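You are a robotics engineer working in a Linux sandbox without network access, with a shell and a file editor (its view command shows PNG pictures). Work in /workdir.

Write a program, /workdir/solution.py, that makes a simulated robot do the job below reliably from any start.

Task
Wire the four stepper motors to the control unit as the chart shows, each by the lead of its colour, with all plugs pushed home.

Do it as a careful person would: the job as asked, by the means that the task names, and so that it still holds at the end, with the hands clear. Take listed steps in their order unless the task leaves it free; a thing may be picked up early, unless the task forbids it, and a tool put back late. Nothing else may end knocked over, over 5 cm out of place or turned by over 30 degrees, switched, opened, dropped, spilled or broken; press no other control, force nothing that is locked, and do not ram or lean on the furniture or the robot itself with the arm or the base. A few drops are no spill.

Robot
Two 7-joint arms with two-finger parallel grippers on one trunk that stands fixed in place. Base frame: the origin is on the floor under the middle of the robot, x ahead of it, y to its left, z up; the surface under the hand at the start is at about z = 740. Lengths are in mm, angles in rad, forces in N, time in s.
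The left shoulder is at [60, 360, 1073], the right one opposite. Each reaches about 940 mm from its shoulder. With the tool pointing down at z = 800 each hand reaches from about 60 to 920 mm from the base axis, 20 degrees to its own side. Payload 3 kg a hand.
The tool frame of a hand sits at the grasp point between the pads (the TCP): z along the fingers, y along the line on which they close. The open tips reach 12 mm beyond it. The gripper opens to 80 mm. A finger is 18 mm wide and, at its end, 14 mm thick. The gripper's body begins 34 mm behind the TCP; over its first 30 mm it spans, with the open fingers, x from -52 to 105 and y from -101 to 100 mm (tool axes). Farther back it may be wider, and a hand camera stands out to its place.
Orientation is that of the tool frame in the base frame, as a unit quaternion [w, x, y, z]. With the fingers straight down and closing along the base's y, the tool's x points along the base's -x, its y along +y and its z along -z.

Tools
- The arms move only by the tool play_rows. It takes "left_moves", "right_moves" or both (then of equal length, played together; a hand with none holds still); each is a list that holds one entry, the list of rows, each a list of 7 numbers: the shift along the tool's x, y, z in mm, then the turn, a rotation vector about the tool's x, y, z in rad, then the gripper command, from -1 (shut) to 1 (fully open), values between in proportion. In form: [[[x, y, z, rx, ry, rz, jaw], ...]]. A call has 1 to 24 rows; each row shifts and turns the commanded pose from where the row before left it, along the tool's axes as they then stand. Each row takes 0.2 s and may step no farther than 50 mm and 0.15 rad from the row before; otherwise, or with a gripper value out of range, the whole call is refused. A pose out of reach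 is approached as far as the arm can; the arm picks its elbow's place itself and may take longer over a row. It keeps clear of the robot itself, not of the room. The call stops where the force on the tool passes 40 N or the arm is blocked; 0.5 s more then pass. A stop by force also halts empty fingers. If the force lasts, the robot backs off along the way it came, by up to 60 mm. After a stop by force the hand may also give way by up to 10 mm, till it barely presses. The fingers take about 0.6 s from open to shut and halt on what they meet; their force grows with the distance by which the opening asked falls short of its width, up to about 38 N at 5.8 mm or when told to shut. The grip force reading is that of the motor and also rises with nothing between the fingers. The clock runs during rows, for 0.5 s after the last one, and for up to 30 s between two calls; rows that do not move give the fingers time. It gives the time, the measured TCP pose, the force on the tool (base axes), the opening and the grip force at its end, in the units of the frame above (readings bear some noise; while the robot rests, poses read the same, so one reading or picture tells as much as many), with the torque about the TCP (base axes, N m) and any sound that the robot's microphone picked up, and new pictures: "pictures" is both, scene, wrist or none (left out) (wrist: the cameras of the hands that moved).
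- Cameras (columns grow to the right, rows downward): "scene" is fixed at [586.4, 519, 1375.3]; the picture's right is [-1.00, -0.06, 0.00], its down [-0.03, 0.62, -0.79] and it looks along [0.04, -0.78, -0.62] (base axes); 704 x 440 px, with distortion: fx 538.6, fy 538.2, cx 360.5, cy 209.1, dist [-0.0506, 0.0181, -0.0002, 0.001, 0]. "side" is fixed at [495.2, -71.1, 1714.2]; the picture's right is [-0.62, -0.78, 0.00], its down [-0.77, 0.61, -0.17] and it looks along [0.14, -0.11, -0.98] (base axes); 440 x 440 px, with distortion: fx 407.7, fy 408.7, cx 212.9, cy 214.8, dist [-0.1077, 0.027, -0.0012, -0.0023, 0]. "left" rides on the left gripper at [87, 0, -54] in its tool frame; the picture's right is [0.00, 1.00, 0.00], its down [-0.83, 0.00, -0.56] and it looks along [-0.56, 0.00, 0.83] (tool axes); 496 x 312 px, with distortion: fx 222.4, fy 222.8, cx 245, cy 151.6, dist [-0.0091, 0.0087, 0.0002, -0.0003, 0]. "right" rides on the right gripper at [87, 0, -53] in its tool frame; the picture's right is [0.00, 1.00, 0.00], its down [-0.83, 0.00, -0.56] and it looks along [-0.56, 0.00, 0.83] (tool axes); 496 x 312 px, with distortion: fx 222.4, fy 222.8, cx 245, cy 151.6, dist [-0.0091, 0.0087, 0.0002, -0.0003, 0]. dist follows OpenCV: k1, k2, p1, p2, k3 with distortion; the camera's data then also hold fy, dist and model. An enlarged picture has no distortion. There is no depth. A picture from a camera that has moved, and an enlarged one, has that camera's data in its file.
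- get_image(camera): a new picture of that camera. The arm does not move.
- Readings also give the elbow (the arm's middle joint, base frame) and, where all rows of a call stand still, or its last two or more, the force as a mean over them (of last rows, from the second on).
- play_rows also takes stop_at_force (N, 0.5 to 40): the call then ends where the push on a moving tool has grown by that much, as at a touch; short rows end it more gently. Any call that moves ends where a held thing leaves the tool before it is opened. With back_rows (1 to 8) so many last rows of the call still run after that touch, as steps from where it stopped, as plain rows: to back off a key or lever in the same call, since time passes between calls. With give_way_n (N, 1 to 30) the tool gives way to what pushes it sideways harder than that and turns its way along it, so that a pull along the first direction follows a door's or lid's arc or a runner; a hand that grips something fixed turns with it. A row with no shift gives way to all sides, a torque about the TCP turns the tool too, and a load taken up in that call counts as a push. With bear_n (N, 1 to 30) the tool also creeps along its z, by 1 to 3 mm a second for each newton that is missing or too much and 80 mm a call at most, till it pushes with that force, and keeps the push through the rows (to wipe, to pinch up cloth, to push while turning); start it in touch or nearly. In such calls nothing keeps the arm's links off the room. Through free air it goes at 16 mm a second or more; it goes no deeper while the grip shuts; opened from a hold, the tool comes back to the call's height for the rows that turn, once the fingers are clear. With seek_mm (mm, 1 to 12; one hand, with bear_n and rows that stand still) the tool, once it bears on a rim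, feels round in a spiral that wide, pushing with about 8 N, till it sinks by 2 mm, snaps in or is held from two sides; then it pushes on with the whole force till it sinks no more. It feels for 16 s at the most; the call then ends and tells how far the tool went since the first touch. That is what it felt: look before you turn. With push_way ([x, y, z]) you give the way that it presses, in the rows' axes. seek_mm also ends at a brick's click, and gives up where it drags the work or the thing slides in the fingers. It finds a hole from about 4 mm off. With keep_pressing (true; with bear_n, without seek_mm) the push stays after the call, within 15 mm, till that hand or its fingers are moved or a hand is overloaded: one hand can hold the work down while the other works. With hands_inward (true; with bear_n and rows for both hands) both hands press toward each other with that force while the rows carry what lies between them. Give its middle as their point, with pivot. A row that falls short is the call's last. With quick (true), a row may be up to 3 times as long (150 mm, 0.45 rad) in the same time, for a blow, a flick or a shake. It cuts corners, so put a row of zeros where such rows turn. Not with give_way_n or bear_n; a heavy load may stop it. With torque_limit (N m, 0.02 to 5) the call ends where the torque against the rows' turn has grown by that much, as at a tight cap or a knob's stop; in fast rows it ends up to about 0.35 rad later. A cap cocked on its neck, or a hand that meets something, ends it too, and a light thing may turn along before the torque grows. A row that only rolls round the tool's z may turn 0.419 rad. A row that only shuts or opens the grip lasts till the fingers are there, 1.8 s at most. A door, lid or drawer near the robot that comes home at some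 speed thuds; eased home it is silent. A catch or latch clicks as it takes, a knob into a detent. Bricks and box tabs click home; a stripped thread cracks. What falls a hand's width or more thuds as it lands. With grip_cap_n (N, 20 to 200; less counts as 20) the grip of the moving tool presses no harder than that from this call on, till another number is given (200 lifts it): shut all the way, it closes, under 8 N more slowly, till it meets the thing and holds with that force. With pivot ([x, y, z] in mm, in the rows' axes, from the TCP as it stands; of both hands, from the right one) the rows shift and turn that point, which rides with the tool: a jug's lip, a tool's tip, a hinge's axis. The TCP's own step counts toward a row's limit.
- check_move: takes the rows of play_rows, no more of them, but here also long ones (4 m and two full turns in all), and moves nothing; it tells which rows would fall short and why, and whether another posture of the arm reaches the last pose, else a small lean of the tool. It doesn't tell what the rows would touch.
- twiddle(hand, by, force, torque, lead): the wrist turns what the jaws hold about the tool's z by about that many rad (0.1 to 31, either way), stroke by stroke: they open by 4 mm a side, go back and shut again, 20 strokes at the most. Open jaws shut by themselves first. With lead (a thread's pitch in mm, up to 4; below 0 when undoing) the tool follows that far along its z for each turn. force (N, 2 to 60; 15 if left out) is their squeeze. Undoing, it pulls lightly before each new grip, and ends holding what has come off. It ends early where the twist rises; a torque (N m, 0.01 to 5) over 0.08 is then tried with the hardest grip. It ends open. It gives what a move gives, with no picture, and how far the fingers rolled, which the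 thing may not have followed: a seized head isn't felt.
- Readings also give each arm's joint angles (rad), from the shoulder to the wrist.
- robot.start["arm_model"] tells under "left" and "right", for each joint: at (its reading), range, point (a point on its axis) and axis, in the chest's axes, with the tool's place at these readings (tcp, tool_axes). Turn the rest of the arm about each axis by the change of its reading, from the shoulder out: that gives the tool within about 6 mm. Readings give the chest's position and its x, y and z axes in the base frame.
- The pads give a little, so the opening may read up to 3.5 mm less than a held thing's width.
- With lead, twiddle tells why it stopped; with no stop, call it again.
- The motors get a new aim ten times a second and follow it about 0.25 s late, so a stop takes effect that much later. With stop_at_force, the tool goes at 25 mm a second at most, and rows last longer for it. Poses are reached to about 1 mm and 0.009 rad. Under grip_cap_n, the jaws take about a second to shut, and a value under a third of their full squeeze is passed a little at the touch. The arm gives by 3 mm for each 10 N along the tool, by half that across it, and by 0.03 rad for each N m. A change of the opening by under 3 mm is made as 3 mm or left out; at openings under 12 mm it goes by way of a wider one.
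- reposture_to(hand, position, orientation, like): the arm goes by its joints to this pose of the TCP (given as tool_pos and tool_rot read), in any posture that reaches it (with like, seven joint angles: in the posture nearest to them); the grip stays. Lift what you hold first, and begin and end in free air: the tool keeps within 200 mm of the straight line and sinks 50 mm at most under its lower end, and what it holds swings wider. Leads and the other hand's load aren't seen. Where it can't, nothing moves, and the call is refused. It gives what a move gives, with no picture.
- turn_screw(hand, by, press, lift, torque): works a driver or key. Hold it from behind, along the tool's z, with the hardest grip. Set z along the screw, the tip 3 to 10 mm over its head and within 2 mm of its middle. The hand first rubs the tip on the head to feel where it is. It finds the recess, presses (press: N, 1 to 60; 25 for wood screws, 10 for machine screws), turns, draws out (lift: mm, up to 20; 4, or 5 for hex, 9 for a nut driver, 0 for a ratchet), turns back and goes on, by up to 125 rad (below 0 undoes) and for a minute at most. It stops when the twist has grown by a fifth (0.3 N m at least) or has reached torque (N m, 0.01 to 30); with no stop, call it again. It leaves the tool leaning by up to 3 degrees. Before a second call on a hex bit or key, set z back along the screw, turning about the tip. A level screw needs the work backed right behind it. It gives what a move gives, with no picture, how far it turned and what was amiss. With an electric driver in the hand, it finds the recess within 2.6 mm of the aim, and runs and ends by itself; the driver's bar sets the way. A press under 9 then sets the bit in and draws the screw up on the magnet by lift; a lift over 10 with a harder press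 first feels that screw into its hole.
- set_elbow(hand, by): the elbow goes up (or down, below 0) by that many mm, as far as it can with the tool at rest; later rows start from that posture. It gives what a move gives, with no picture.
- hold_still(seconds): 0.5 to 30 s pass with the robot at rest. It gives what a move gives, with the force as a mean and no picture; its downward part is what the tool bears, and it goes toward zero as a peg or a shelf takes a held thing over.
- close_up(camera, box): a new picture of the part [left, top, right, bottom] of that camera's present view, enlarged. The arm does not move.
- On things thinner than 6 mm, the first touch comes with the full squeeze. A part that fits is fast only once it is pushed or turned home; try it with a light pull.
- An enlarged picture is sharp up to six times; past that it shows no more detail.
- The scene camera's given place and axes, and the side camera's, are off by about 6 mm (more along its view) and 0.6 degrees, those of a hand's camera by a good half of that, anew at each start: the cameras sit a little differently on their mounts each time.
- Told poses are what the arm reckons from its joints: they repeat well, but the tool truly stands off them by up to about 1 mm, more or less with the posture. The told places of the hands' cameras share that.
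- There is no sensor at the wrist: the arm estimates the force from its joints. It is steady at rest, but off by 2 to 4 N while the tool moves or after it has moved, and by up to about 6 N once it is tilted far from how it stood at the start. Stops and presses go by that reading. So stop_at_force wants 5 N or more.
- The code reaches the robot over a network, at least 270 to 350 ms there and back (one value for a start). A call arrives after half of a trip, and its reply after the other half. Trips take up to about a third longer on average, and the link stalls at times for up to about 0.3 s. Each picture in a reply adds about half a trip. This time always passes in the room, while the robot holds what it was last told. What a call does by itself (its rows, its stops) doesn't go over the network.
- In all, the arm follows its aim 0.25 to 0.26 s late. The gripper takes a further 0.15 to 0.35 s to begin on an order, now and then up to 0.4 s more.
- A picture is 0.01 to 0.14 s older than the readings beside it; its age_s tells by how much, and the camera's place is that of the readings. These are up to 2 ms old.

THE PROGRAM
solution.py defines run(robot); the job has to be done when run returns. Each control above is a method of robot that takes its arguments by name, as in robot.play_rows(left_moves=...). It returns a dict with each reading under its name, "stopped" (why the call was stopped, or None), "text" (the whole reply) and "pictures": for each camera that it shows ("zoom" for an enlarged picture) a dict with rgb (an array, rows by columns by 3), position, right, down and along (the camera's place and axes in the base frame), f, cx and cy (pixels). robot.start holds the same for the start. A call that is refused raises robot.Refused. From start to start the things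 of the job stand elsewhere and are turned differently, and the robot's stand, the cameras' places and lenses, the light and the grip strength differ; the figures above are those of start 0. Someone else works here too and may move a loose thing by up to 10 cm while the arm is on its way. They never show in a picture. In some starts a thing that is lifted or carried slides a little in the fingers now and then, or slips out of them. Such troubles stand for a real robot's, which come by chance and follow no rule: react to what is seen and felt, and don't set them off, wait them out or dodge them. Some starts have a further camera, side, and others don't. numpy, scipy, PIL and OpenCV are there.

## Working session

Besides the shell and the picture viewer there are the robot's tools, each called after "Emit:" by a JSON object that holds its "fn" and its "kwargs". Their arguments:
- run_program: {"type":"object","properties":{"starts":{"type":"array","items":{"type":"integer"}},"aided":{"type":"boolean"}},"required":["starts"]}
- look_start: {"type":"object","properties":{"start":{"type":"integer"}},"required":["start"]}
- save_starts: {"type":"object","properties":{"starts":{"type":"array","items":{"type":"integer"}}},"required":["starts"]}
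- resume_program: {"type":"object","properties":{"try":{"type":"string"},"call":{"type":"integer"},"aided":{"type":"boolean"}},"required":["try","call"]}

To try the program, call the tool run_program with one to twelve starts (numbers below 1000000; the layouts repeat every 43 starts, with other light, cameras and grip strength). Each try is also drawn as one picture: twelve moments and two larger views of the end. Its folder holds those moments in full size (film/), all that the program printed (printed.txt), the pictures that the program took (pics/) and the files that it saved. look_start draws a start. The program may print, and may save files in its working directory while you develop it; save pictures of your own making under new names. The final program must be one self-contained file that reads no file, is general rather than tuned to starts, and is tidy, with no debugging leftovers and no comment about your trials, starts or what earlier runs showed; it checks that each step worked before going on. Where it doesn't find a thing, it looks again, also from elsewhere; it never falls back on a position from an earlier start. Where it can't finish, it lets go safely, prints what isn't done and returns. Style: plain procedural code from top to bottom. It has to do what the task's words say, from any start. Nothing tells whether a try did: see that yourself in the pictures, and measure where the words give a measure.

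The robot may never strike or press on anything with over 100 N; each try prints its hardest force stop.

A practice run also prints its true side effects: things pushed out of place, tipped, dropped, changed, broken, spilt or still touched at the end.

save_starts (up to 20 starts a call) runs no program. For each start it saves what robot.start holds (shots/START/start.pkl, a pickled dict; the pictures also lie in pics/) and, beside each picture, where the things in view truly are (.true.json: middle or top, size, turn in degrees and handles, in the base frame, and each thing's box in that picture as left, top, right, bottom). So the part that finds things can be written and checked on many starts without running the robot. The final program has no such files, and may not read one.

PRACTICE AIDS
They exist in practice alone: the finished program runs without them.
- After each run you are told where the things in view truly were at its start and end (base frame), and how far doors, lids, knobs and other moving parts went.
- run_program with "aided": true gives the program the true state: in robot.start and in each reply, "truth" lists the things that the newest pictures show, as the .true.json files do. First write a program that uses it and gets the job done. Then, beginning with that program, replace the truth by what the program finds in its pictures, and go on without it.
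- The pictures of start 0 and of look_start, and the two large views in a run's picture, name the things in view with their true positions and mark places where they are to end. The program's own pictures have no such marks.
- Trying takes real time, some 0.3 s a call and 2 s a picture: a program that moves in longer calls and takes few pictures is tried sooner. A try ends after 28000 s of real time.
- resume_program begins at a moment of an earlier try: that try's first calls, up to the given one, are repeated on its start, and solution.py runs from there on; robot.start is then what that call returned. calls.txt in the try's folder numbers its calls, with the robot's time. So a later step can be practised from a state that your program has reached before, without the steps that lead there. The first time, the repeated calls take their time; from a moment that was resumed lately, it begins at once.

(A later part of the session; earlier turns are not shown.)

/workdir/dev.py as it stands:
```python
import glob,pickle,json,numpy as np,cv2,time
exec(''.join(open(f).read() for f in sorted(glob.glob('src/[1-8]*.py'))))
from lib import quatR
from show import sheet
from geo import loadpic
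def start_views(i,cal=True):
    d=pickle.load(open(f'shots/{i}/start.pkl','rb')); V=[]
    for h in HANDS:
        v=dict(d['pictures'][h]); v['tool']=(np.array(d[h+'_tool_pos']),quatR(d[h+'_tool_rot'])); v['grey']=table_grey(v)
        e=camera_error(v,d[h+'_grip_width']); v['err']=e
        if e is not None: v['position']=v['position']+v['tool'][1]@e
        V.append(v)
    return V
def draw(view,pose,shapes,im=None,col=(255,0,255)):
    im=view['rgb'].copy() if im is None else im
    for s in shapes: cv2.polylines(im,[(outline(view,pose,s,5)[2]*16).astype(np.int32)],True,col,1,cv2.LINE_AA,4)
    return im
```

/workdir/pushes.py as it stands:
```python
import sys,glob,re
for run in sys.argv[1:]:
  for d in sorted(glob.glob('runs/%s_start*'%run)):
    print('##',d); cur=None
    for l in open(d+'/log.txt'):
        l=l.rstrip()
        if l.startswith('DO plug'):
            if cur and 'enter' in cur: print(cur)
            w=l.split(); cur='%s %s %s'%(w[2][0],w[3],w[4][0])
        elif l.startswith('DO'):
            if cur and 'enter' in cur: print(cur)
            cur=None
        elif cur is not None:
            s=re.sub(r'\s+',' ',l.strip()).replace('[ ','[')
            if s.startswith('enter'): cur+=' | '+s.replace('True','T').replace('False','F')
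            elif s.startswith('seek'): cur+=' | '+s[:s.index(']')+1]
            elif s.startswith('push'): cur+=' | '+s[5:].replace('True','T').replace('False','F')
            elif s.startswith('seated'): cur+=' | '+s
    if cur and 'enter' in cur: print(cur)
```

Emit:
{"fn": "run_program", "kwargs": {"starts": [21,23,24,25,47,49,55,56,57,61,108,69]}}

```text
start 21: the program ran to its end; ended at 666 s after 351 calls; force stops 0; side effects: none; picture: runs/024_start21/film.png
truly, at the start (base frame, mm): red lead middle [602.0, 169.0, 742.0]; red plug middle [611.0, 51.0, 746.0], turned -164.0 degrees; red plug middle [655.0, 64.0, 746.0], turned -164.0 degrees; green lead middle [712.0, -236.0, 742.0]; green plug middle [704.0, -118.0, 746.0], turned -7.0 degrees; green plug middle [750.0, -124.0, 746.0], turned -7.0 degrees; blue lead middle [727.0, 114.0, 742.0]; blue plug middle [692.0, 1.0, 746.0], turned 174.0 degrees; blue plug middle [737.0, -4.0, 746.0], turned 174.0 degrees; yellow lead middle [615.0, -189.0, 742.0]; yellow plug middle [611.0, -71.0, 746.0], turned -9.0 degrees; yellow plug middle [656.0, -78.0, 746.0], turned -9.0 degrees; levelling nut middle [641.0, 298.0, 747.0], turned 0.0 degrees; levelling nut middle [641.0, 373.0, 747.0], turned 0.0 degrees; levelling nut middle [713.0, 310.0, 747.0], turned 0.0 degrees
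truly, at the end (base frame, mm): red lead middle [659.0, 84.0, 759.0]; red plug middle [772.0, 36.0, 780.0], turned -90.0 degrees; red plug middle [772.0, 120.0, 780.0], turned -90.0 degrees; green lead middle [673.0, -128.0, 766.0]; green plug middle [772.0, -8.0, 780.0], turned -90.0 degrees; green plug middle [772.0, -250.0, 780.0], turned -91.0 degrees; blue lead middle [674.0, 69.0, 764.0]; blue plug middle [772.0, -52.0, 780.0], turned -91.0 degrees; blue plug middle [772.0, 190.0, 780.0], turned -89.0 degrees; yellow lead middle [659.0, -143.0, 760.0]; yellow plug middle [772.0, -96.0, 780.0], turned -91.0 degrees; yellow plug middle [772.0, -180.0, 780.0], turned -90.0 degrees; levelling nut middle [713.0, 310.0, 747.0], turned 0.0 degrees; levelling nut middle [641.0, 298.0, 747.0], turned 0.0 degrees; linear bearing middle [789.0, 315.0, 751.0], turned -90.0 degrees; linear bearing middle [831.0, 315.0, 751.0], turned -90.0 degrees
10 E X M3 Z M2 Y M4 M1

start 23: the program ran to its end; ended at 649 s after 353 calls; force stops 0; side effects: none; picture: runs/024_start23/film.png
truly, at the start (base frame, mm): red lead middle [654.0, 169.0, 742.0]; red plug middle [594.0, 68.0, 746.0], turned 160.0 degrees; red plug middle [637.0, 53.0, 746.0], turned 160.0 degrees; green lead middle [707.0, -261.0, 742.0]; green plug middle [710.0, -143.0, 746.0], turned -12.0 degrees; green plug middle [755.0, -153.0, 746.0], turned -12.0 degrees; blue lead middle [734.0, 193.0, 742.0]; blue plug middle [712.0, 77.0, 746.0], turned -180.0 degrees; blue plug middle [757.0, 78.0, 746.0], turned -180.0 degrees; yellow lead middle [674.0, -182.0, 744.0]; yellow plug middle [630.0, -75.0, 746.0], turned 17.0 degrees; yellow plug middle [674.0, -62.0, 746.0],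 turned 17.0 degrees; levelling nut middle [641.0, 298.0, 747.0], turned 0.0 degrees; levelling nut middle [641.0, 373.0, 747.0], turned 0.0 degrees; levelling nut middle [713.0, 310.0, 747.0], turned 0.0 degrees; levelling nut middle [713.0, 385.0, 747.0], turned 0.0 degrees
truly, at the end (base frame, mm): red lead middle [660.0, 87.0, 759.0]; red plug middle [772.0, 36.0, 780.0], turned -90.0 degrees; red plug middle [772.0, 120.0, 780.0], turned -90.0 degrees; green lead middle [674.0, -128.0, 765.0]; green plug middle [772.0, -8.0, 780.0], turned -89.0 degrees; green plug middle [772.0, -250.0, 780.0], turned -90.0 degrees; blue lead middle [674.0, 68.0, 764.0]; blue plug middle [772.0, -52.0, 780.0], turned -90.0 degrees; blue plug middle [772.0, 190.0, 780.0], turned -89.0 degrees; yellow lead middle [659.0, -136.0, 760.0]; yellow plug middle [772.0, -96.0, 780.0], turned -90.0 degrees; yellow plug middle [772.0, -180.0, 780.0], turned -90.0 degrees; levelling nut middle [713.0, 310.0, 747.0], turned 0.0 degrees; levelling nut middle [641.0, 298.0, 747.0], turned 0.0 degrees; linear bearing middle [789.0, 315.0, 751.0], turned -90.0 degrees; linear bearing middle [831.0, 315.0, 751.0], turned -90.0 degrees
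10 X E M3 Z M2 Y M1 M4

start 24: the program ran to its end; ended at 632 s after 354 calls; force stops 0; side effects: none; picture: runs/024_start24/film.png
truly, at the start (base frame, mm): red lead middle [647.0, 112.0, 745.0]; red plug middle [588.0, 13.0, 746.0], turned 162.0 degrees; red plug middle [630.0, -8.0, 746.0], turned 165.0 degrees; green lead middle [750.0, -268.0, 742.0]; green plug middle [711.0, -157.0, 746.0], turned 8.0 degrees; green plug middle [756.0, -150.0, 746.0], turned 8.0 degrees; blue lead middle [683.0, 120.0, 742.0]; blue plug middle [690.0, 3.0, 746.0], turned -167.0 degrees; blue plug middle [730.0, 11.0, 746.0], turned -167.0 degrees; yellow lead middle [624.0, -273.0, 742.0]; yellow plug middle [593.0, -159.0, 746.0], turned 4.0 degrees; yellow plug middle [639.0, -156.0, 746.0], turned 4.0 degrees; levelling nut middle [641.0, 298.0, 747.0], turned 0.0 degrees; levelling nut middle [713.0, 310.0, 747.0], turned 0.0 degrees; levelling nut middle [641.0, 373.0, 747.0], turned 0.0 degrees; linear bearing middle [789.0, 315.0, 751.0], turned -90.0 degrees
truly, at the end (base frame, mm): red lead middle [661.0, 85.0, 760.0]; red plug middle [772.0, 35.0, 780.0], turned -87.0 degrees; red plug middle [772.0, 120.0, 780.0], turned -89.0 degrees; green lead middle [673.0, -128.0, 767.0]; green plug middle [772.0, -8.0, 780.0], turned -89.0 degrees; green plug middle [772.0, -250.0, 780.0], turned -91.0 degrees; blue lead middle [674.0, 69.0, 764.0]; blue plug middle [772.0, -52.0, 780.0], turned -91.0 degrees; blue plug middle [772.0, 190.0, 780.0], turned -89.0 degrees; yellow lead middle [660.0, -151.0, 761.0]; yellow plug middle [772.0, -96.0, 780.0], turned -90.0 degrees; yellow plug middle [772.0, -180.0, 780.0], turned -90.0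 degrees; levelling nut middle [641.0, 298.0, 747.0], turned 0.0 degrees; levelling nut middle [713.0, 310.0, 747.0], turned 0.0 degrees; linear bearing middle [789.0, 315.0, 751.0], turned -90.0 degrees; linear bearing middle [831.0, 315.0, 751.0], turned -90.0 degrees
10 X M3 Z E M2 Y M4 M1

start 25: the program ran to its end; ended at 739 s after 386 calls; force stops 0; side effects: none; picture: runs/024_start25/film.png
truly, at the start (base frame, mm): red lead middle [563.0, 155.0, 742.0]; red plug middle [595.0, 42.0, 746.0], turned -153.0 degrees; red plug middle [636.0, 62.0, 746.0], turned -153.0 degrees; green lead middle [723.0, -220.0, 742.0]; green plug middle [705.0, -103.0, 746.0], turned -2.0 degrees; green plug middle [751.0, -105.0, 746.0], turned -2.0 degrees; blue lead middle [682.0, 86.0, 742.0]; blue plug middle [674.0, -31.0, 746.0], turned -173.0 degrees; blue plug middle [720.0, -26.0, 746.0], turned -173.0 degrees; yellow lead middle [627.0, -315.0, 742.0]; yellow plug middle [614.0, -198.0, 746.0], turned -5.0 degrees; yellow plug middle [660.0, -202.0, 746.0], turned -5.0 degrees; levelling nut middle [641.0, 248.0, 747.0], turned 0.0 degrees; levelling nut middle [641.0, 323.0, 747.0], turned 0.0 degrees; levelling nut middle [713.0, 260.0, 747.0], turned 0.0 degrees; levelling nut middle [713.0, 335.0, 747.0], turned 0.0 degrees
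truly, at the end (base frame, mm): red lead middle [659.0, 34.0, 759.0]; red plug middle [772.0, -14.0, 780.0], turned -90.0 degrees; red plug middle [772.0, 70.0, 780.0], turned -90.0 degrees; green lead middle [674.0, -178.0, 764.0]; green plug middle [772.0, -58.0, 780.0], turned -89.0 degrees; green plug middle [772.0, -300.0, 780.0], turned -91.0 degrees; blue lead middle [675.0, 18.0, 763.0]; blue plug middle [772.0, -102.0, 780.0], turned -90.0 degrees; blue plug middle [772.0, 140.0, 780.0], turned -89.0 degrees; yellow lead middle [659.0, -195.0, 759.0]; yellow plug middle [772.0, -146.0, 780.0], turned -90.0 degrees; yellow plug middle [772.0, -230.0, 780.0], turned -89.0 degrees; levelling nut middle [713.0, 260.0, 747.0], turned 0.0 degrees; levelling nut middle [641.0, 248.0, 747.0], turned 0.0 degrees; linear bearing middle [789.0, 265.0, 751.0], turned -90.0 degrees; linear bearing middle [831.0, 265.0, 751.0], turned -90.0 degrees
12 E X M2 Y M3 Z M1 M4

start 47: the program ran to its end; ended at 864 s after 458 calls; force stops 0; side effects: none; picture: runs/024_start47/film.png
truly, at the start (base frame, mm): red lead middle [548.0, 155.0, 741.0]; red plug middle [587.0, 44.0, 746.0], turned -149.0 degrees; red plug middle [626.0, 67.0, 746.0], turned -149.0 degrees; green lead middle [743.0, -183.0, 743.0]; green plug middle [714.0, -60.0, 747.0], turned 3.0 degrees; green plug middle [773.0, -74.0, 746.0], turned 3.0 degrees; blue lead middle [744.0, 148.0, 742.0]; blue plug middle [704.0, 38.0, 746.0], turned 170.0 degrees; blue plug middle [749.0, 29.0, 746.0], turned 170.0 degrees; yellow lead middle [704.0, -152.0, 743.0]; yellow plug middle [618.0, -66.0, 746.0], turned 35.0 degrees; yellow plug middle [660.0, -46.0, 746.0], turned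 34.0 degrees; levelling nut middle [641.0, 298.0, 747.0], turned 0.0 degrees; levelling nut middle [641.0, 373.0, 747.0], turned 0.0 degrees; levelling nut middle [713.0, 310.0, 747.0], turned 0.0 degrees; levelling nut middle [713.0, 385.0, 747.0], turned 0.0 degrees
truly, at the end (base frame, mm): red lead middle [659.0, 84.0, 759.0]; red plug middle [772.0, 36.0, 780.0], turned -90.0 degrees; red plug middle [772.0, 120.0, 780.0], turned -90.0 degrees; green lead middle [676.0, -135.0, 760.0]; green plug middle [772.0, -8.0, 780.0], turned -89.0 degrees; green plug middle [772.0, -250.0, 780.0], turned -91.0 degrees; blue lead middle [674.0, 69.0, 763.0]; blue plug middle [772.0, -52.0, 780.0], turned -90.0 degrees; blue plug middle [772.0, 190.0, 780.0], turned -90.0 degrees; yellow lead middle [659.0, -143.0, 761.0]; yellow plug middle [772.0, -96.0, 780.0], turned -90.0 degrees; yellow plug middle [772.0, -180.0, 780.0], turned -90.0 degrees; levelling nut middle [713.0, 310.0, 747.0], turned 0.0 degrees; levelling nut middle [641.0, 298.0, 747.0], turned 0.0 degrees; linear bearing middle [789.0, 315.0, 751.0], turned -90.0 degrees; linear bearing middle [831.0, 315.0, 751.0], turned -90.0 degrees
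15 X M2 Y E M3 Z M1 M4

start 49: the program ran to its end; ended at 724 s after 376 calls; force stops 0; side effects: none; picture: runs/024_start49/film.png
truly, at the start (base frame, mm): red lead middle [601.0, 192.0, 742.0]; red plug middle [584.0, 75.0, 746.0], turned -177.0 degrees; red plug middle [630.0, 78.0, 746.0], turned -177.0 degrees; green lead middle [731.0, -180.0, 743.0]; green plug middle [693.0, -69.0, 746.0], turned 12.0 degrees; green plug middle [739.0, -63.0, 746.0], turned 5.0 degrees; blue lead middle [709.0, 118.0, 742.0]; blue plug middle [679.0, 4.0, 746.0], turned 177.0 degrees; blue plug middle [725.0, 1.0, 746.0], turned 177.0 degrees; yellow lead middle [701.0, -251.0, 743.0]; yellow plug middle [625.0, -158.0, 746.0], turned 29.0 degrees; yellow plug middle [656.0, -148.0, 747.0], turned 40.0 degrees; levelling nut middle [641.0, 298.0, 747.0], turned 0.0 degrees; levelling nut middle [641.0, 373.0, 747.0], turned 0.0 degrees; levelling nut middle [713.0, 310.0, 747.0], turned 0.0 degrees; levelling nut middle [713.0, 385.0, 747.0], turned 0.0 degrees
truly, at the end (base frame, mm): red lead middle [660.0, 85.0, 759.0]; red plug middle [772.0, 36.0, 780.0], turned -90.0 degrees; red plug middle [772.0, 120.0, 780.0], turned -90.0 degrees; green lead middle [674.0, -136.0, 762.0]; green plug middle [771.0, -9.0, 780.0], turned -88.0 degrees; green plug middle [772.0, -250.0, 780.0], turned -90.0 degrees; blue lead middle [675.0, 70.0, 761.0]; blue plug middle [772.0, -51.0, 780.0], turned -93.0 degrees; blue plug middle [772.0, 190.0, 780.0], turned -90.0 degrees; yellow lead middle [660.0, -147.0, 760.0]; yellow plug middle [772.0, -96.0, 780.0], turned -90.0 degrees; yellow plug middle [772.0, -180.0, 780.0], turned -90.0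 degrees; levelling nut middle [713.0, 310.0, 747.0], turned 0.0 degrees; levelling nut middle [641.0, 298.0, 747.0], turned 0.0 degrees; linear bearing middle [789.0, 315.0, 751.0], turned -90.0 degrees; linear bearing middle [831.0, 315.0, 751.0], turned -90.0 degrees
11 X M3 Z M2 Y E M4 M1

start 55: the program ran to its end; ended at 760 s after 381 calls; force stops 0; side effects: none; picture: runs/024_start55/film.png
truly, at the start (base frame, mm): red lead middle [634.0, 235.0, 742.0]; red plug middle [608.0, 120.0, 746.0], turned 178.0 degrees; red plug middle [654.0, 118.0, 746.0], turned 178.0 degrees; green lead middle [683.0, -195.0, 742.0]; green plug middle [696.0, -77.0, 746.0], turned -17.0 degrees; green plug middle [740.0, -91.0, 746.0], turned -17.0 degrees; blue lead middle [753.0, 145.0, 742.0]; blue plug middle [705.0, 45.0, 746.0], turned 153.0 degrees; blue plug middle [746.0, 24.0, 746.0], turned 153.0 degrees; yellow lead middle [565.0, -200.0, 742.0]; yellow plug middle [588.0, -84.0, 746.0], turned -22.0 degrees; yellow plug middle [630.0, -102.0, 746.0], turned -22.0 degrees; levelling nut middle [641.0, 298.0, 747.0], turned 0.0 degrees; levelling nut middle [641.0, 373.0, 747.0], turned 0.0 degrees; levelling nut middle [713.0, 310.0, 747.0], turned 0.0 degrees; levelling nut middle [713.0, 385.0, 747.0], turned 0.0 degrees
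truly, at the end (base frame, mm): red lead middle [659.0, 83.0, 759.0]; red plug middle [772.0, 36.0, 780.0], turned -89.0 degrees; red plug middle [772.0, 120.0, 780.0], turned -90.0 degrees; green lead middle [674.0, -128.0, 765.0]; green plug middle [772.0, -8.0, 780.0], turned -90.0 degrees; green plug middle [772.0, -250.0, 780.0], turned -91.0 degrees; blue lead middle [675.0, 63.0, 764.0]; blue plug middle [772.0, -52.0, 780.0], turned -91.0 degrees; blue plug middle [772.0, 190.0, 780.0], turned -90.0 degrees; yellow lead middle [659.0, -143.0, 760.0]; yellow plug middle [772.0, -96.0, 780.0], turned -90.0 degrees; yellow plug middle [772.0, -180.0, 780.0], turned -90.0 degrees; levelling nut middle [713.0, 310.0, 747.0], turned 0.0 degrees; levelling nut middle [639.0, 295.0, 747.0], turned 5.0 degrees; linear bearing middle [789.0, 315.0, 751.0], turned -90.0 degrees; linear bearing middle [831.0, 315.0, 751.0], turned -90.0 degrees
11 E M2 Y X M3 Z M1 M4

start 56: the program ran to its end; ended at 729 s after 380 calls; force stops 0; side effects: none; picture: runs/024_start56/film.png
truly, at the start (base frame, mm): red lead middle [629.0, 124.0, 742.0]; red plug middle [618.0, 7.0, 746.0], turned -174.0 degrees; red plug middle [663.0, 12.0, 746.0], turned -174.0 degrees; green lead middle [703.0, -177.0, 743.0]; green plug middle [707.0, -61.0, 746.0], turned -14.0 degrees; green plug middle [753.0, -69.0, 746.0], turned -12.0 degrees; blue lead middle [712.0, 139.0, 742.0]; blue plug middle [709.0, 21.0, 746.0], turned -170.0 degrees; blue plug middle [754.0, 29.0, 746.0], turned -170.0 degrees; yellow lead middle [649.0, -233.0, 743.0]; yellow plug middle [599.0, -121.0, 746.0], turned 17.0 degrees; yellow plug middle [639.0, -124.0, 746.0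], turned 22.0 degrees; levelling nut middle [641.0, 298.0, 747.0], turned 0.0 degrees; levelling nut middle [641.0, 373.0, 747.0], turned 0.0 degrees; levelling nut middle [713.0, 310.0, 747.0], turned 0.0 degrees; levelling nut middle [713.0, 385.0, 747.0], turned 0.0 degrees
truly, at the end (base frame, mm): red lead middle [659.0, 83.0, 759.0]; red plug middle [772.0, 36.0, 780.0], turned -89.0 degrees; red plug middle [772.0, 120.0, 780.0], turned -90.0 degrees; green lead middle [675.0, -133.0, 760.0]; green plug middle [772.0, -8.0, 780.0], turned -89.0 degrees; green plug middle [772.0, -250.0, 780.0], turned -90.0 degrees; blue lead middle [674.0, 69.0, 765.0]; blue plug middle [772.0, -52.0, 780.0], turned -92.0 degrees; blue plug middle [772.0, 190.0, 780.0], turned -89.0 degrees; yellow lead middle [659.0, -140.0, 761.0]; yellow plug middle [772.0, -96.0, 780.0], turned -90.0 degrees; yellow plug middle [772.0, -180.0, 780.0], turned -90.0 degrees; levelling nut middle [713.0, 310.0, 747.0], turned 0.0 degrees; levelling nut middle [641.0, 298.0, 747.0], turned 0.0 degrees; linear bearing middle [789.0, 315.0, 751.0], turned -90.0 degrees; linear bearing middle [831.0, 315.0, 751.0], turned -90.0 degrees
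11 X M2 Y E M3 Z M4 M1

start 57: the program ran to its end; ended at 943 s after 489 calls; force stops 0; side effects: none; picture: runs/024_start57/film.png
truly, at the start (base frame, mm): red lead middle [670.0, 254.0, 742.0]; red plug middle [671.0, 136.0, 746.0], turned -168.0 degrees; red plug middle [716.0, 145.0, 746.0], turned -168.0 degrees; green lead middle [721.0, -238.0, 742.0]; green plug middle [717.0, -137.0, 746.0], turned -19.0 degrees; green plug middle [743.0, -112.0, 746.0], turned 0.0 degrees; blue lead middle [729.0, 140.0, 744.0]; blue plug middle [677.0, 36.0, 746.0], turned 164.0 degrees; blue plug middle [721.0, 24.0, 746.0], turned 164.0 degrees; yellow lead middle [671.0, -205.0, 744.0]; yellow plug middle [603.0, -107.0, 746.0], turned 24.0 degrees; yellow plug middle [646.0, -92.0, 746.0], turned 26.0 degrees; levelling nut middle [641.0, 298.0, 747.0], turned 0.0 degrees; levelling nut middle [713.0, 310.0, 747.0], turned 0.0 degrees; levelling nut middle [641.0, 373.0, 747.0], turned 0.0 degrees; linear bearing middle [789.0, 315.0, 751.0], turned -90.0 degrees
truly, at the end (base frame, mm): red lead middle [660.0, 86.0, 759.0]; red plug middle [772.0, 36.0, 780.0], turned -90.0 degrees; red plug middle [772.0, 120.0, 780.0], turned -90.0 degrees; green lead middle [674.0, -128.0, 765.0]; green plug middle [772.0, -8.0, 780.0], turned -90.0 degrees; green plug middle [772.0, -250.0, 780.0], turned -90.0 degrees; blue lead middle [675.0, 74.0, 762.0]; blue plug middle [772.0, -52.0, 780.0], turned -90.0 degrees; blue plug middle [772.0, 190.0, 780.0], turned -90.0 degrees; yellow lead middle [659.0, -144.0, 759.0]; yellow plug middle [772.0, -96.0, 780.0], turned -90.0 degrees; yellow plug middle [772.0, -180.0, 780.0], turned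 -90.0 degrees; levelling nut middle [641.0, 277.0, 747.0], turned 32.0 degrees; levelling nut middle [713.0, 310.0, 747.0], turned 0.0 degrees; linear bearing middle [789.0, 315.0, 751.0], turned -90.0 degrees; linear bearing middle [831.0, 315.0, 751.0], turned -90.0 degrees
16 E M3 M2 Y X Z M1 M4

start 61: the program ran to its end; ended at 849 s after 433 calls; force stops 0; side effects: none; picture: runs/024_start61/film.png
truly, at the start (base frame, mm): red lead middle [666.0, 147.0, 742.0]; red plug middle [609.0, 44.0, 746.0], turned 162.0 degrees; red plug middle [653.0, 30.0, 746.0], turned 162.0 degrees; green lead middle [720.0, -247.0, 743.0]; green plug middle [686.0, -134.0, 746.0], turned 5.0 degrees; green plug middle [732.0, -129.0, 747.0], turned 6.0 degrees; blue lead middle [765.0, 182.0, 763.0]; blue plug middle [703.0, 92.0, 747.0], turned 154.0 degrees; blue plug middle [744.0, 72.0, 746.0], turned 154.0 degrees; yellow lead middle [734.0, -150.0, 742.0]; yellow plug middle [702.0, -36.0, 746.0], turned 4.0 degrees; yellow plug middle [748.0, -33.0, 746.0], turned 4.0 degrees; levelling nut middle [641.0, 298.0, 747.0], turned 0.0 degrees; levelling nut middle [713.0, 310.0, 747.0], turned 0.0 degrees; levelling nut middle [641.0, 373.0, 747.0], turned 0.0 degrees; levelling nut middle [713.0, 385.0, 747.0], turned 0.0 degrees
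truly, at the end (base frame, mm): red lead middle [659.0, 80.0, 760.0]; red plug middle [772.0, 36.0, 780.0], turned -90.0 degrees; red plug middle [772.0, 120.0, 780.0], turned -90.0 degrees; green lead middle [674.0, -129.0, 765.0]; green plug middle [772.0, -8.0, 780.0], turned -89.0 degrees; green plug middle [772.0, -250.0, 780.0], turned -91.0 degrees; blue lead middle [673.0, 68.0, 777.0]; blue plug middle [772.0, -52.0, 780.0], turned -91.0 degrees; blue plug middle [772.0, 190.0, 780.0], turned -89.0 degrees; yellow lead middle [660.0, -149.0, 759.0]; yellow plug middle [772.0, -96.0, 780.0], turned -90.0 degrees; yellow plug middle [772.0, -180.0, 780.0], turned -89.0 degrees; levelling nut middle [713.0, 310.0, 747.0], turned 0.0 degrees; levelling nut middle [641.0, 298.0, 747.0], turned 0.0 degrees; linear bearing middle [789.0, 315.0, 751.0], turned -90.0 degrees; linear bearing middle [831.0, 315.0, 751.0], turned -90.0 degrees
14 X M2 M3 Z E Y M1 M4

start 108: the program ran to its end; ended at 682 s after 358 calls; force stops 0; side effects: none; picture: runs/024_start108/film.png
truly, at the start (base frame, mm): red lead middle [619.0, 210.0, 747.0]; red plug middle [586.0, 95.0, 746.0], turned 172.0 degrees; red plug middle [629.0, 95.0, 746.0], turned 172.0 degrees; green lead middle [754.0, -255.0, 742.0]; green plug middle [699.0, -157.0, 746.0], turned 29.0 degrees; green plug middle [739.0, -135.0, 746.0], turned 29.0 degrees; blue lead middle [685.0, 119.0, 742.0]; blue plug middle [656.0, 9.0, 746.0], turned 178.0 degrees; blue plug middle [688.0, -1.0, 746.0], turned 173.0 degrees; yellow lead middle [638.0, -191.0, 742.0]; yellow plug middle [585.0, -85.0, 746.0], turned 15.0 degrees; yellow plug middle [630.0, -73.0, 746.0], turned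 15.0 degrees; levelling nut middle [641.0, 298.0, 747.0], turned 0.0 degrees; levelling nut middle [713.0, 310.0, 747.0], turned 0.0 degrees; levelling nut middle [641.0, 373.0, 747.0], turned 0.0 degrees; levelling nut middle [713.0, 385.0, 747.0], turned 0.0 degrees
truly, at the end (base frame, mm): red lead middle [660.0, 85.0, 759.0]; red plug middle [772.0, 36.0, 780.0], turned -90.0 degrees; red plug middle [772.0, 120.0, 780.0], turned -90.0 degrees; green lead middle [674.0, -124.0, 767.0]; green plug middle [772.0, -8.0, 780.0], turned -89.0 degrees; green plug middle [772.0, -250.0, 780.0], turned -91.0 degrees; blue lead middle [675.0, 69.0, 761.0]; blue plug middle [772.0, -51.0, 780.0], turned -92.0 degrees; blue plug middle [772.0, 190.0, 780.0], turned -90.0 degrees; yellow lead middle [660.0, -148.0, 762.0]; yellow plug middle [772.0, -96.0, 780.0], turned -90.0 degrees; yellow plug middle [772.0, -180.0, 780.0], turned -89.0 degrees; levelling nut middle [713.0, 310.0, 747.0], turned 0.0 degrees; levelling nut middle [641.0, 298.0, 747.0], turned 0.0 degrees; linear bearing middle [789.0, 315.0, 751.0], turned -90.0 degrees; linear bearing middle [831.0, 315.0, 751.0], turned -90.0 degrees
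10 X E M3 Z M2 Y M1 M4

start 69: the program ran to its end; ended at 770 s after 395 calls; force stops 0; side effects: none; picture: runs/024_start69/film.png
truly, at the start (base frame, mm): red lead middle [647.0, 95.0, 742.0]; red plug middle [619.0, -19.0, 746.0], turned 178.0 degrees; red plug middle [665.0, -21.0, 746.0], turned 178.0 degrees; green lead middle [728.0, -238.0, 742.0]; green plug middle [711.0, -122.0, 746.0], turned -4.0 degrees; green plug middle [757.0, -121.0, 746.0], turned -5.0 degrees; blue lead middle [748.0, 134.0, 742.0]; blue plug middle [708.0, 23.0, 746.0], turned 172.0 degrees; blue plug middle [753.0, 16.0, 746.0], turned 171.0 degrees; yellow lead middle [641.0, -280.0, 742.0]; yellow plug middle [601.0, -159.0, 746.0], turned 16.0 degrees; yellow plug middle [646.0, -174.0, 746.0], turned 15.0 degrees; levelling nut middle [641.0, 248.0, 747.0], turned 0.0 degrees; levelling nut middle [713.0, 260.0, 747.0], turned 0.0 degrees; levelling nut middle [641.0, 323.0, 747.0], turned 0.0 degrees; linear bearing middle [789.0, 265.0, 751.0], turned -90.0 degrees
truly, at the end (base frame, mm): red lead middle [659.0, 33.0, 759.0]; red plug middle [772.0, -15.0, 780.0], turned -88.0 degrees; red plug middle [772.0, 70.0, 780.0], turned -91.0 degrees; green lead middle [674.0, -178.0, 764.0]; green plug middle [772.0, -58.0, 780.0], turned -90.0 degrees; green plug middle [772.0, -300.0, 780.0], turned -90.0 degrees; blue lead middle [674.0, 18.0, 764.0]; blue plug middle [772.0, -102.0, 780.0], turned -91.0 degrees; blue plug middle [772.0, 140.0, 780.0], turned -89.0 degrees; yellow lead middle [659.0, -194.0, 759.0]; yellow plug middle [772.0, -146.0, 780.0], turned -90.0 degrees; yellow plug middle [772.0, -230.0, 780.0], turned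 -90.0 degrees; levelling nut middle [713.0, 260.0, 747.0], turned 0.0 degrees; levelling nut middle [641.0, 248.0, 747.0], turned 0.0 degrees; linear bearing middle [789.0, 265.0, 751.0], turned -90.0 degrees; linear bearing middle [831.0, 265.0, 751.0], turned -90.0 degrees
12 X E M2 Y M3 Z M1 M4
```

```bash
cd /workdir && rm -rf src_v4 && cp -r src src_v4; python3 lg.py 024 57 | cut -c1-220; grep -c "^chart" runs/024_start*/log.txt | tr '\n' ' '; echo; grep -E "STOP|put down|no grip|MISSING|REPOSTURE|tipped|NO STEP" runs/024_start*/log.txt | cut -c10-150; python3 pushes.py 024 | grep -E "seek|T F|F F" | cut -c1-200
```

```text
#### 57
0 plug yellow E right 10.0 | put down 14.8
1 Er; 2 M3l; 3 drag blue Z left 6.5 (13, 0, 25, 35, 10.0, '(-66 40 6|-102 0 0)')
4 drag blue Z left 1.7 (5, 150, 85, 0, 10.0, '(-68 79 6|-21 0 0)')
5 plug green M2 right 26.5 | grasp 13.0 (-72 -108 18|53 -17 -8) seated 0.7
6 Yr; 7 drag red X left 25.6 (9, 239, 130, -35, 35.0, '(-141 45 6|-81 0 0)')
8 drag red X left 22.8 (9, 90, 50, 35, 10.0, '(-112 120 6|-70 0 0)')
9 plug red X left 10.1 | put down 15.0
10 Xl; 11 Zl; 12 drag yellow M4 right 90.9 (5, 330, 25, -35, 10.0, '(-98 -73 6|49 0 0)')
13 drag red M1 left 91.2 (6, 210, 50, -35, 10.0, '(-188 31 6|-79 0 0)')
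14 M1l; 15 M4r; 
runs/024_start108/log.txt:1 runs/024_start21/log.txt:1 runs/024_start23/log.txt:1 runs/024_start24/log.txt:1 runs/024_start25/log.txt:1 runs/024_start47/log.txt:1 runs/024_start49/log.txt:1 runs/024_start55/log.txt:1 runs/024_start56/log.txt:1 runs/024_start57/log.txt:1 runs/024_start61/log.txt:1 runs/024_start69/log.txt:1 
start25/log.txt:  no grip
start47/log.txt:  no grip
start55/log.txt:  put down 14.8
start57/log.txt:  put down 14.8
start57/log.txt:  put down 15.0
start61/log.txt:  no grip
start69/log.txt:  tipped
g Y r | enter [-13.3 -0.1 0.1] T -7.8 [2.7 -0.3 1. ] | 4.0 T F [-2.5 -0. 0. ] [-16.9 -0.3 5.3] | 7.0 T T [1.6 -0.3 -0.4] [-18. -1.8 5. ] | seated [1.3 0.3 -0.4] (3 -221 39|1 -0 0) 1.0
r X l | enter [-12.7 0.5 -0.2] F -9.3 [-1.2 0.5 0.1] | seek [-4.3 0.4 -0.5] | 4.0 T T [0.3 -0. -0.3] [-13.6 -0.3 4.5] | seated [1.1 -0.2 -0.4] (1 150 38|-0 0 0) 1.0
y M4 r | enter [-12.8 0.4 -0.1] F -8.7 [0.1 -1.1 2. ] | seek [-3.9 0.1 0.2] | 4.0 T T [-0.2 0.3 0.2] [-14.7 -4. 5. ] | seated [-0.1 0.3 0.3] (1 -65 38|-0 2 0) 1.0
r X l | enter [-12.9 0.4 -0.4] T -7.6 [-2. 0.5 -1.4] | 4.0 T F [0.4 -0.7 -0.8] [-9.3 1.4 2.3] | 7.0 T T [2.4 -0.7 -0.9] [-14.3 2.4 3.2] | seated [3. -0.1 -1. ] (6 150 39|1 -2 0) 0.81
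b Z l | enter [-12.3 0.3 0.1] T -6.8 [-2.2 1.1 -1.6] | 4.0 T F [-1.5 -0.7 -0.6] [-17.6 3.4 0.4] | 7.0 T T [1.7 -0.8 -0.6] [-15.6 1.8 0. ] | seated [3.2 -0.6 -0.7] (7 219 40|-0 -0 -0) 1.0
r M1 l | enter [-11.8 0.3 0. ] T -8.1 [-4.7 -0.3 0.1] | 4.0 T F [-0.8 -1.2 -0.1] [-20.4 0.4 3.2] | 7.0 T T [0.7 -1.2 -0.2] [-25.4 2.5 3.7] | seated [0.4 -0.3 -0.1] (3 65 40|2 1 0) 1.0 | seated [0.3 -0
r X l | enter [-12.6 -0.1 -0.2] F -9.1 [-1.1 -0.2 0.3] | seek [-4.3 -0.1 0.1] | 4.0 T T [0.7 -0.1 -0.1] [-13.3 2.5 5.6] | seated [0.8 -0.1 -0. ] (-0 149 39|1 0 0) 1.0
b M3 l | enter [-12.6 -0.3 0.6] F -8.6 [-1.4 0.9 0.6] | seek [-5.5 -0.5 0.3] | 4.0 T T [-0.6 -0.4 0.4] [-29.8 12. 7. ] | seated [-0.9 0. 0.5] (0 -22 39|1 2 0) 0.99
g M2 r | enter [-12.2 -0.4 -0.4] F -9.8 [-2.2 1.9 0.7] | seek [-2.6 0.4 -0.3] | 4.0 T F [-1.3 0.4 -0.1] [-10.5 2.4 -1.1] | 7.0 T T [-0.8 0.4 -0.2] [-8.9 5.7 -0.8] | seated [-1.7 -0. -0.2] (-1 22 39|1 
b M3 r | enter [-12.5 -0.3 -0.8] F -9.8 [0. -0.5 2.1] | seek [-4.9 -0.5 0. ] | 4.0 T T [-0.6 -0.4 0.3] [-23.5 -1.3 10.6] | seated [-0.3 -0.3 0.1] (1 -23 39|0 -1 1) 1.0
y M4 r | enter [-12.8 -0.5 0.1] F -9.1 [-1.2 -0.2 1.5] | seek [-5. 0.3 -0.1] | 4.0 T T [-0.2 0.3 -0. ] [-16.5 -3.7 2.9] | seated [-0.2 0.1 0.1] (1 -66 39|-0 1 -0) 1.0
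```

```bash
cd /workdir && OMP_NUM_THREADS=1 python3 t4.py 024 57:0 57:1 57:2 57:3 57:4 57:5 57:6 57:7 57:8 57:9 57:10 57:11 57:12 57:13 57:14
```

```text
(no output)
```

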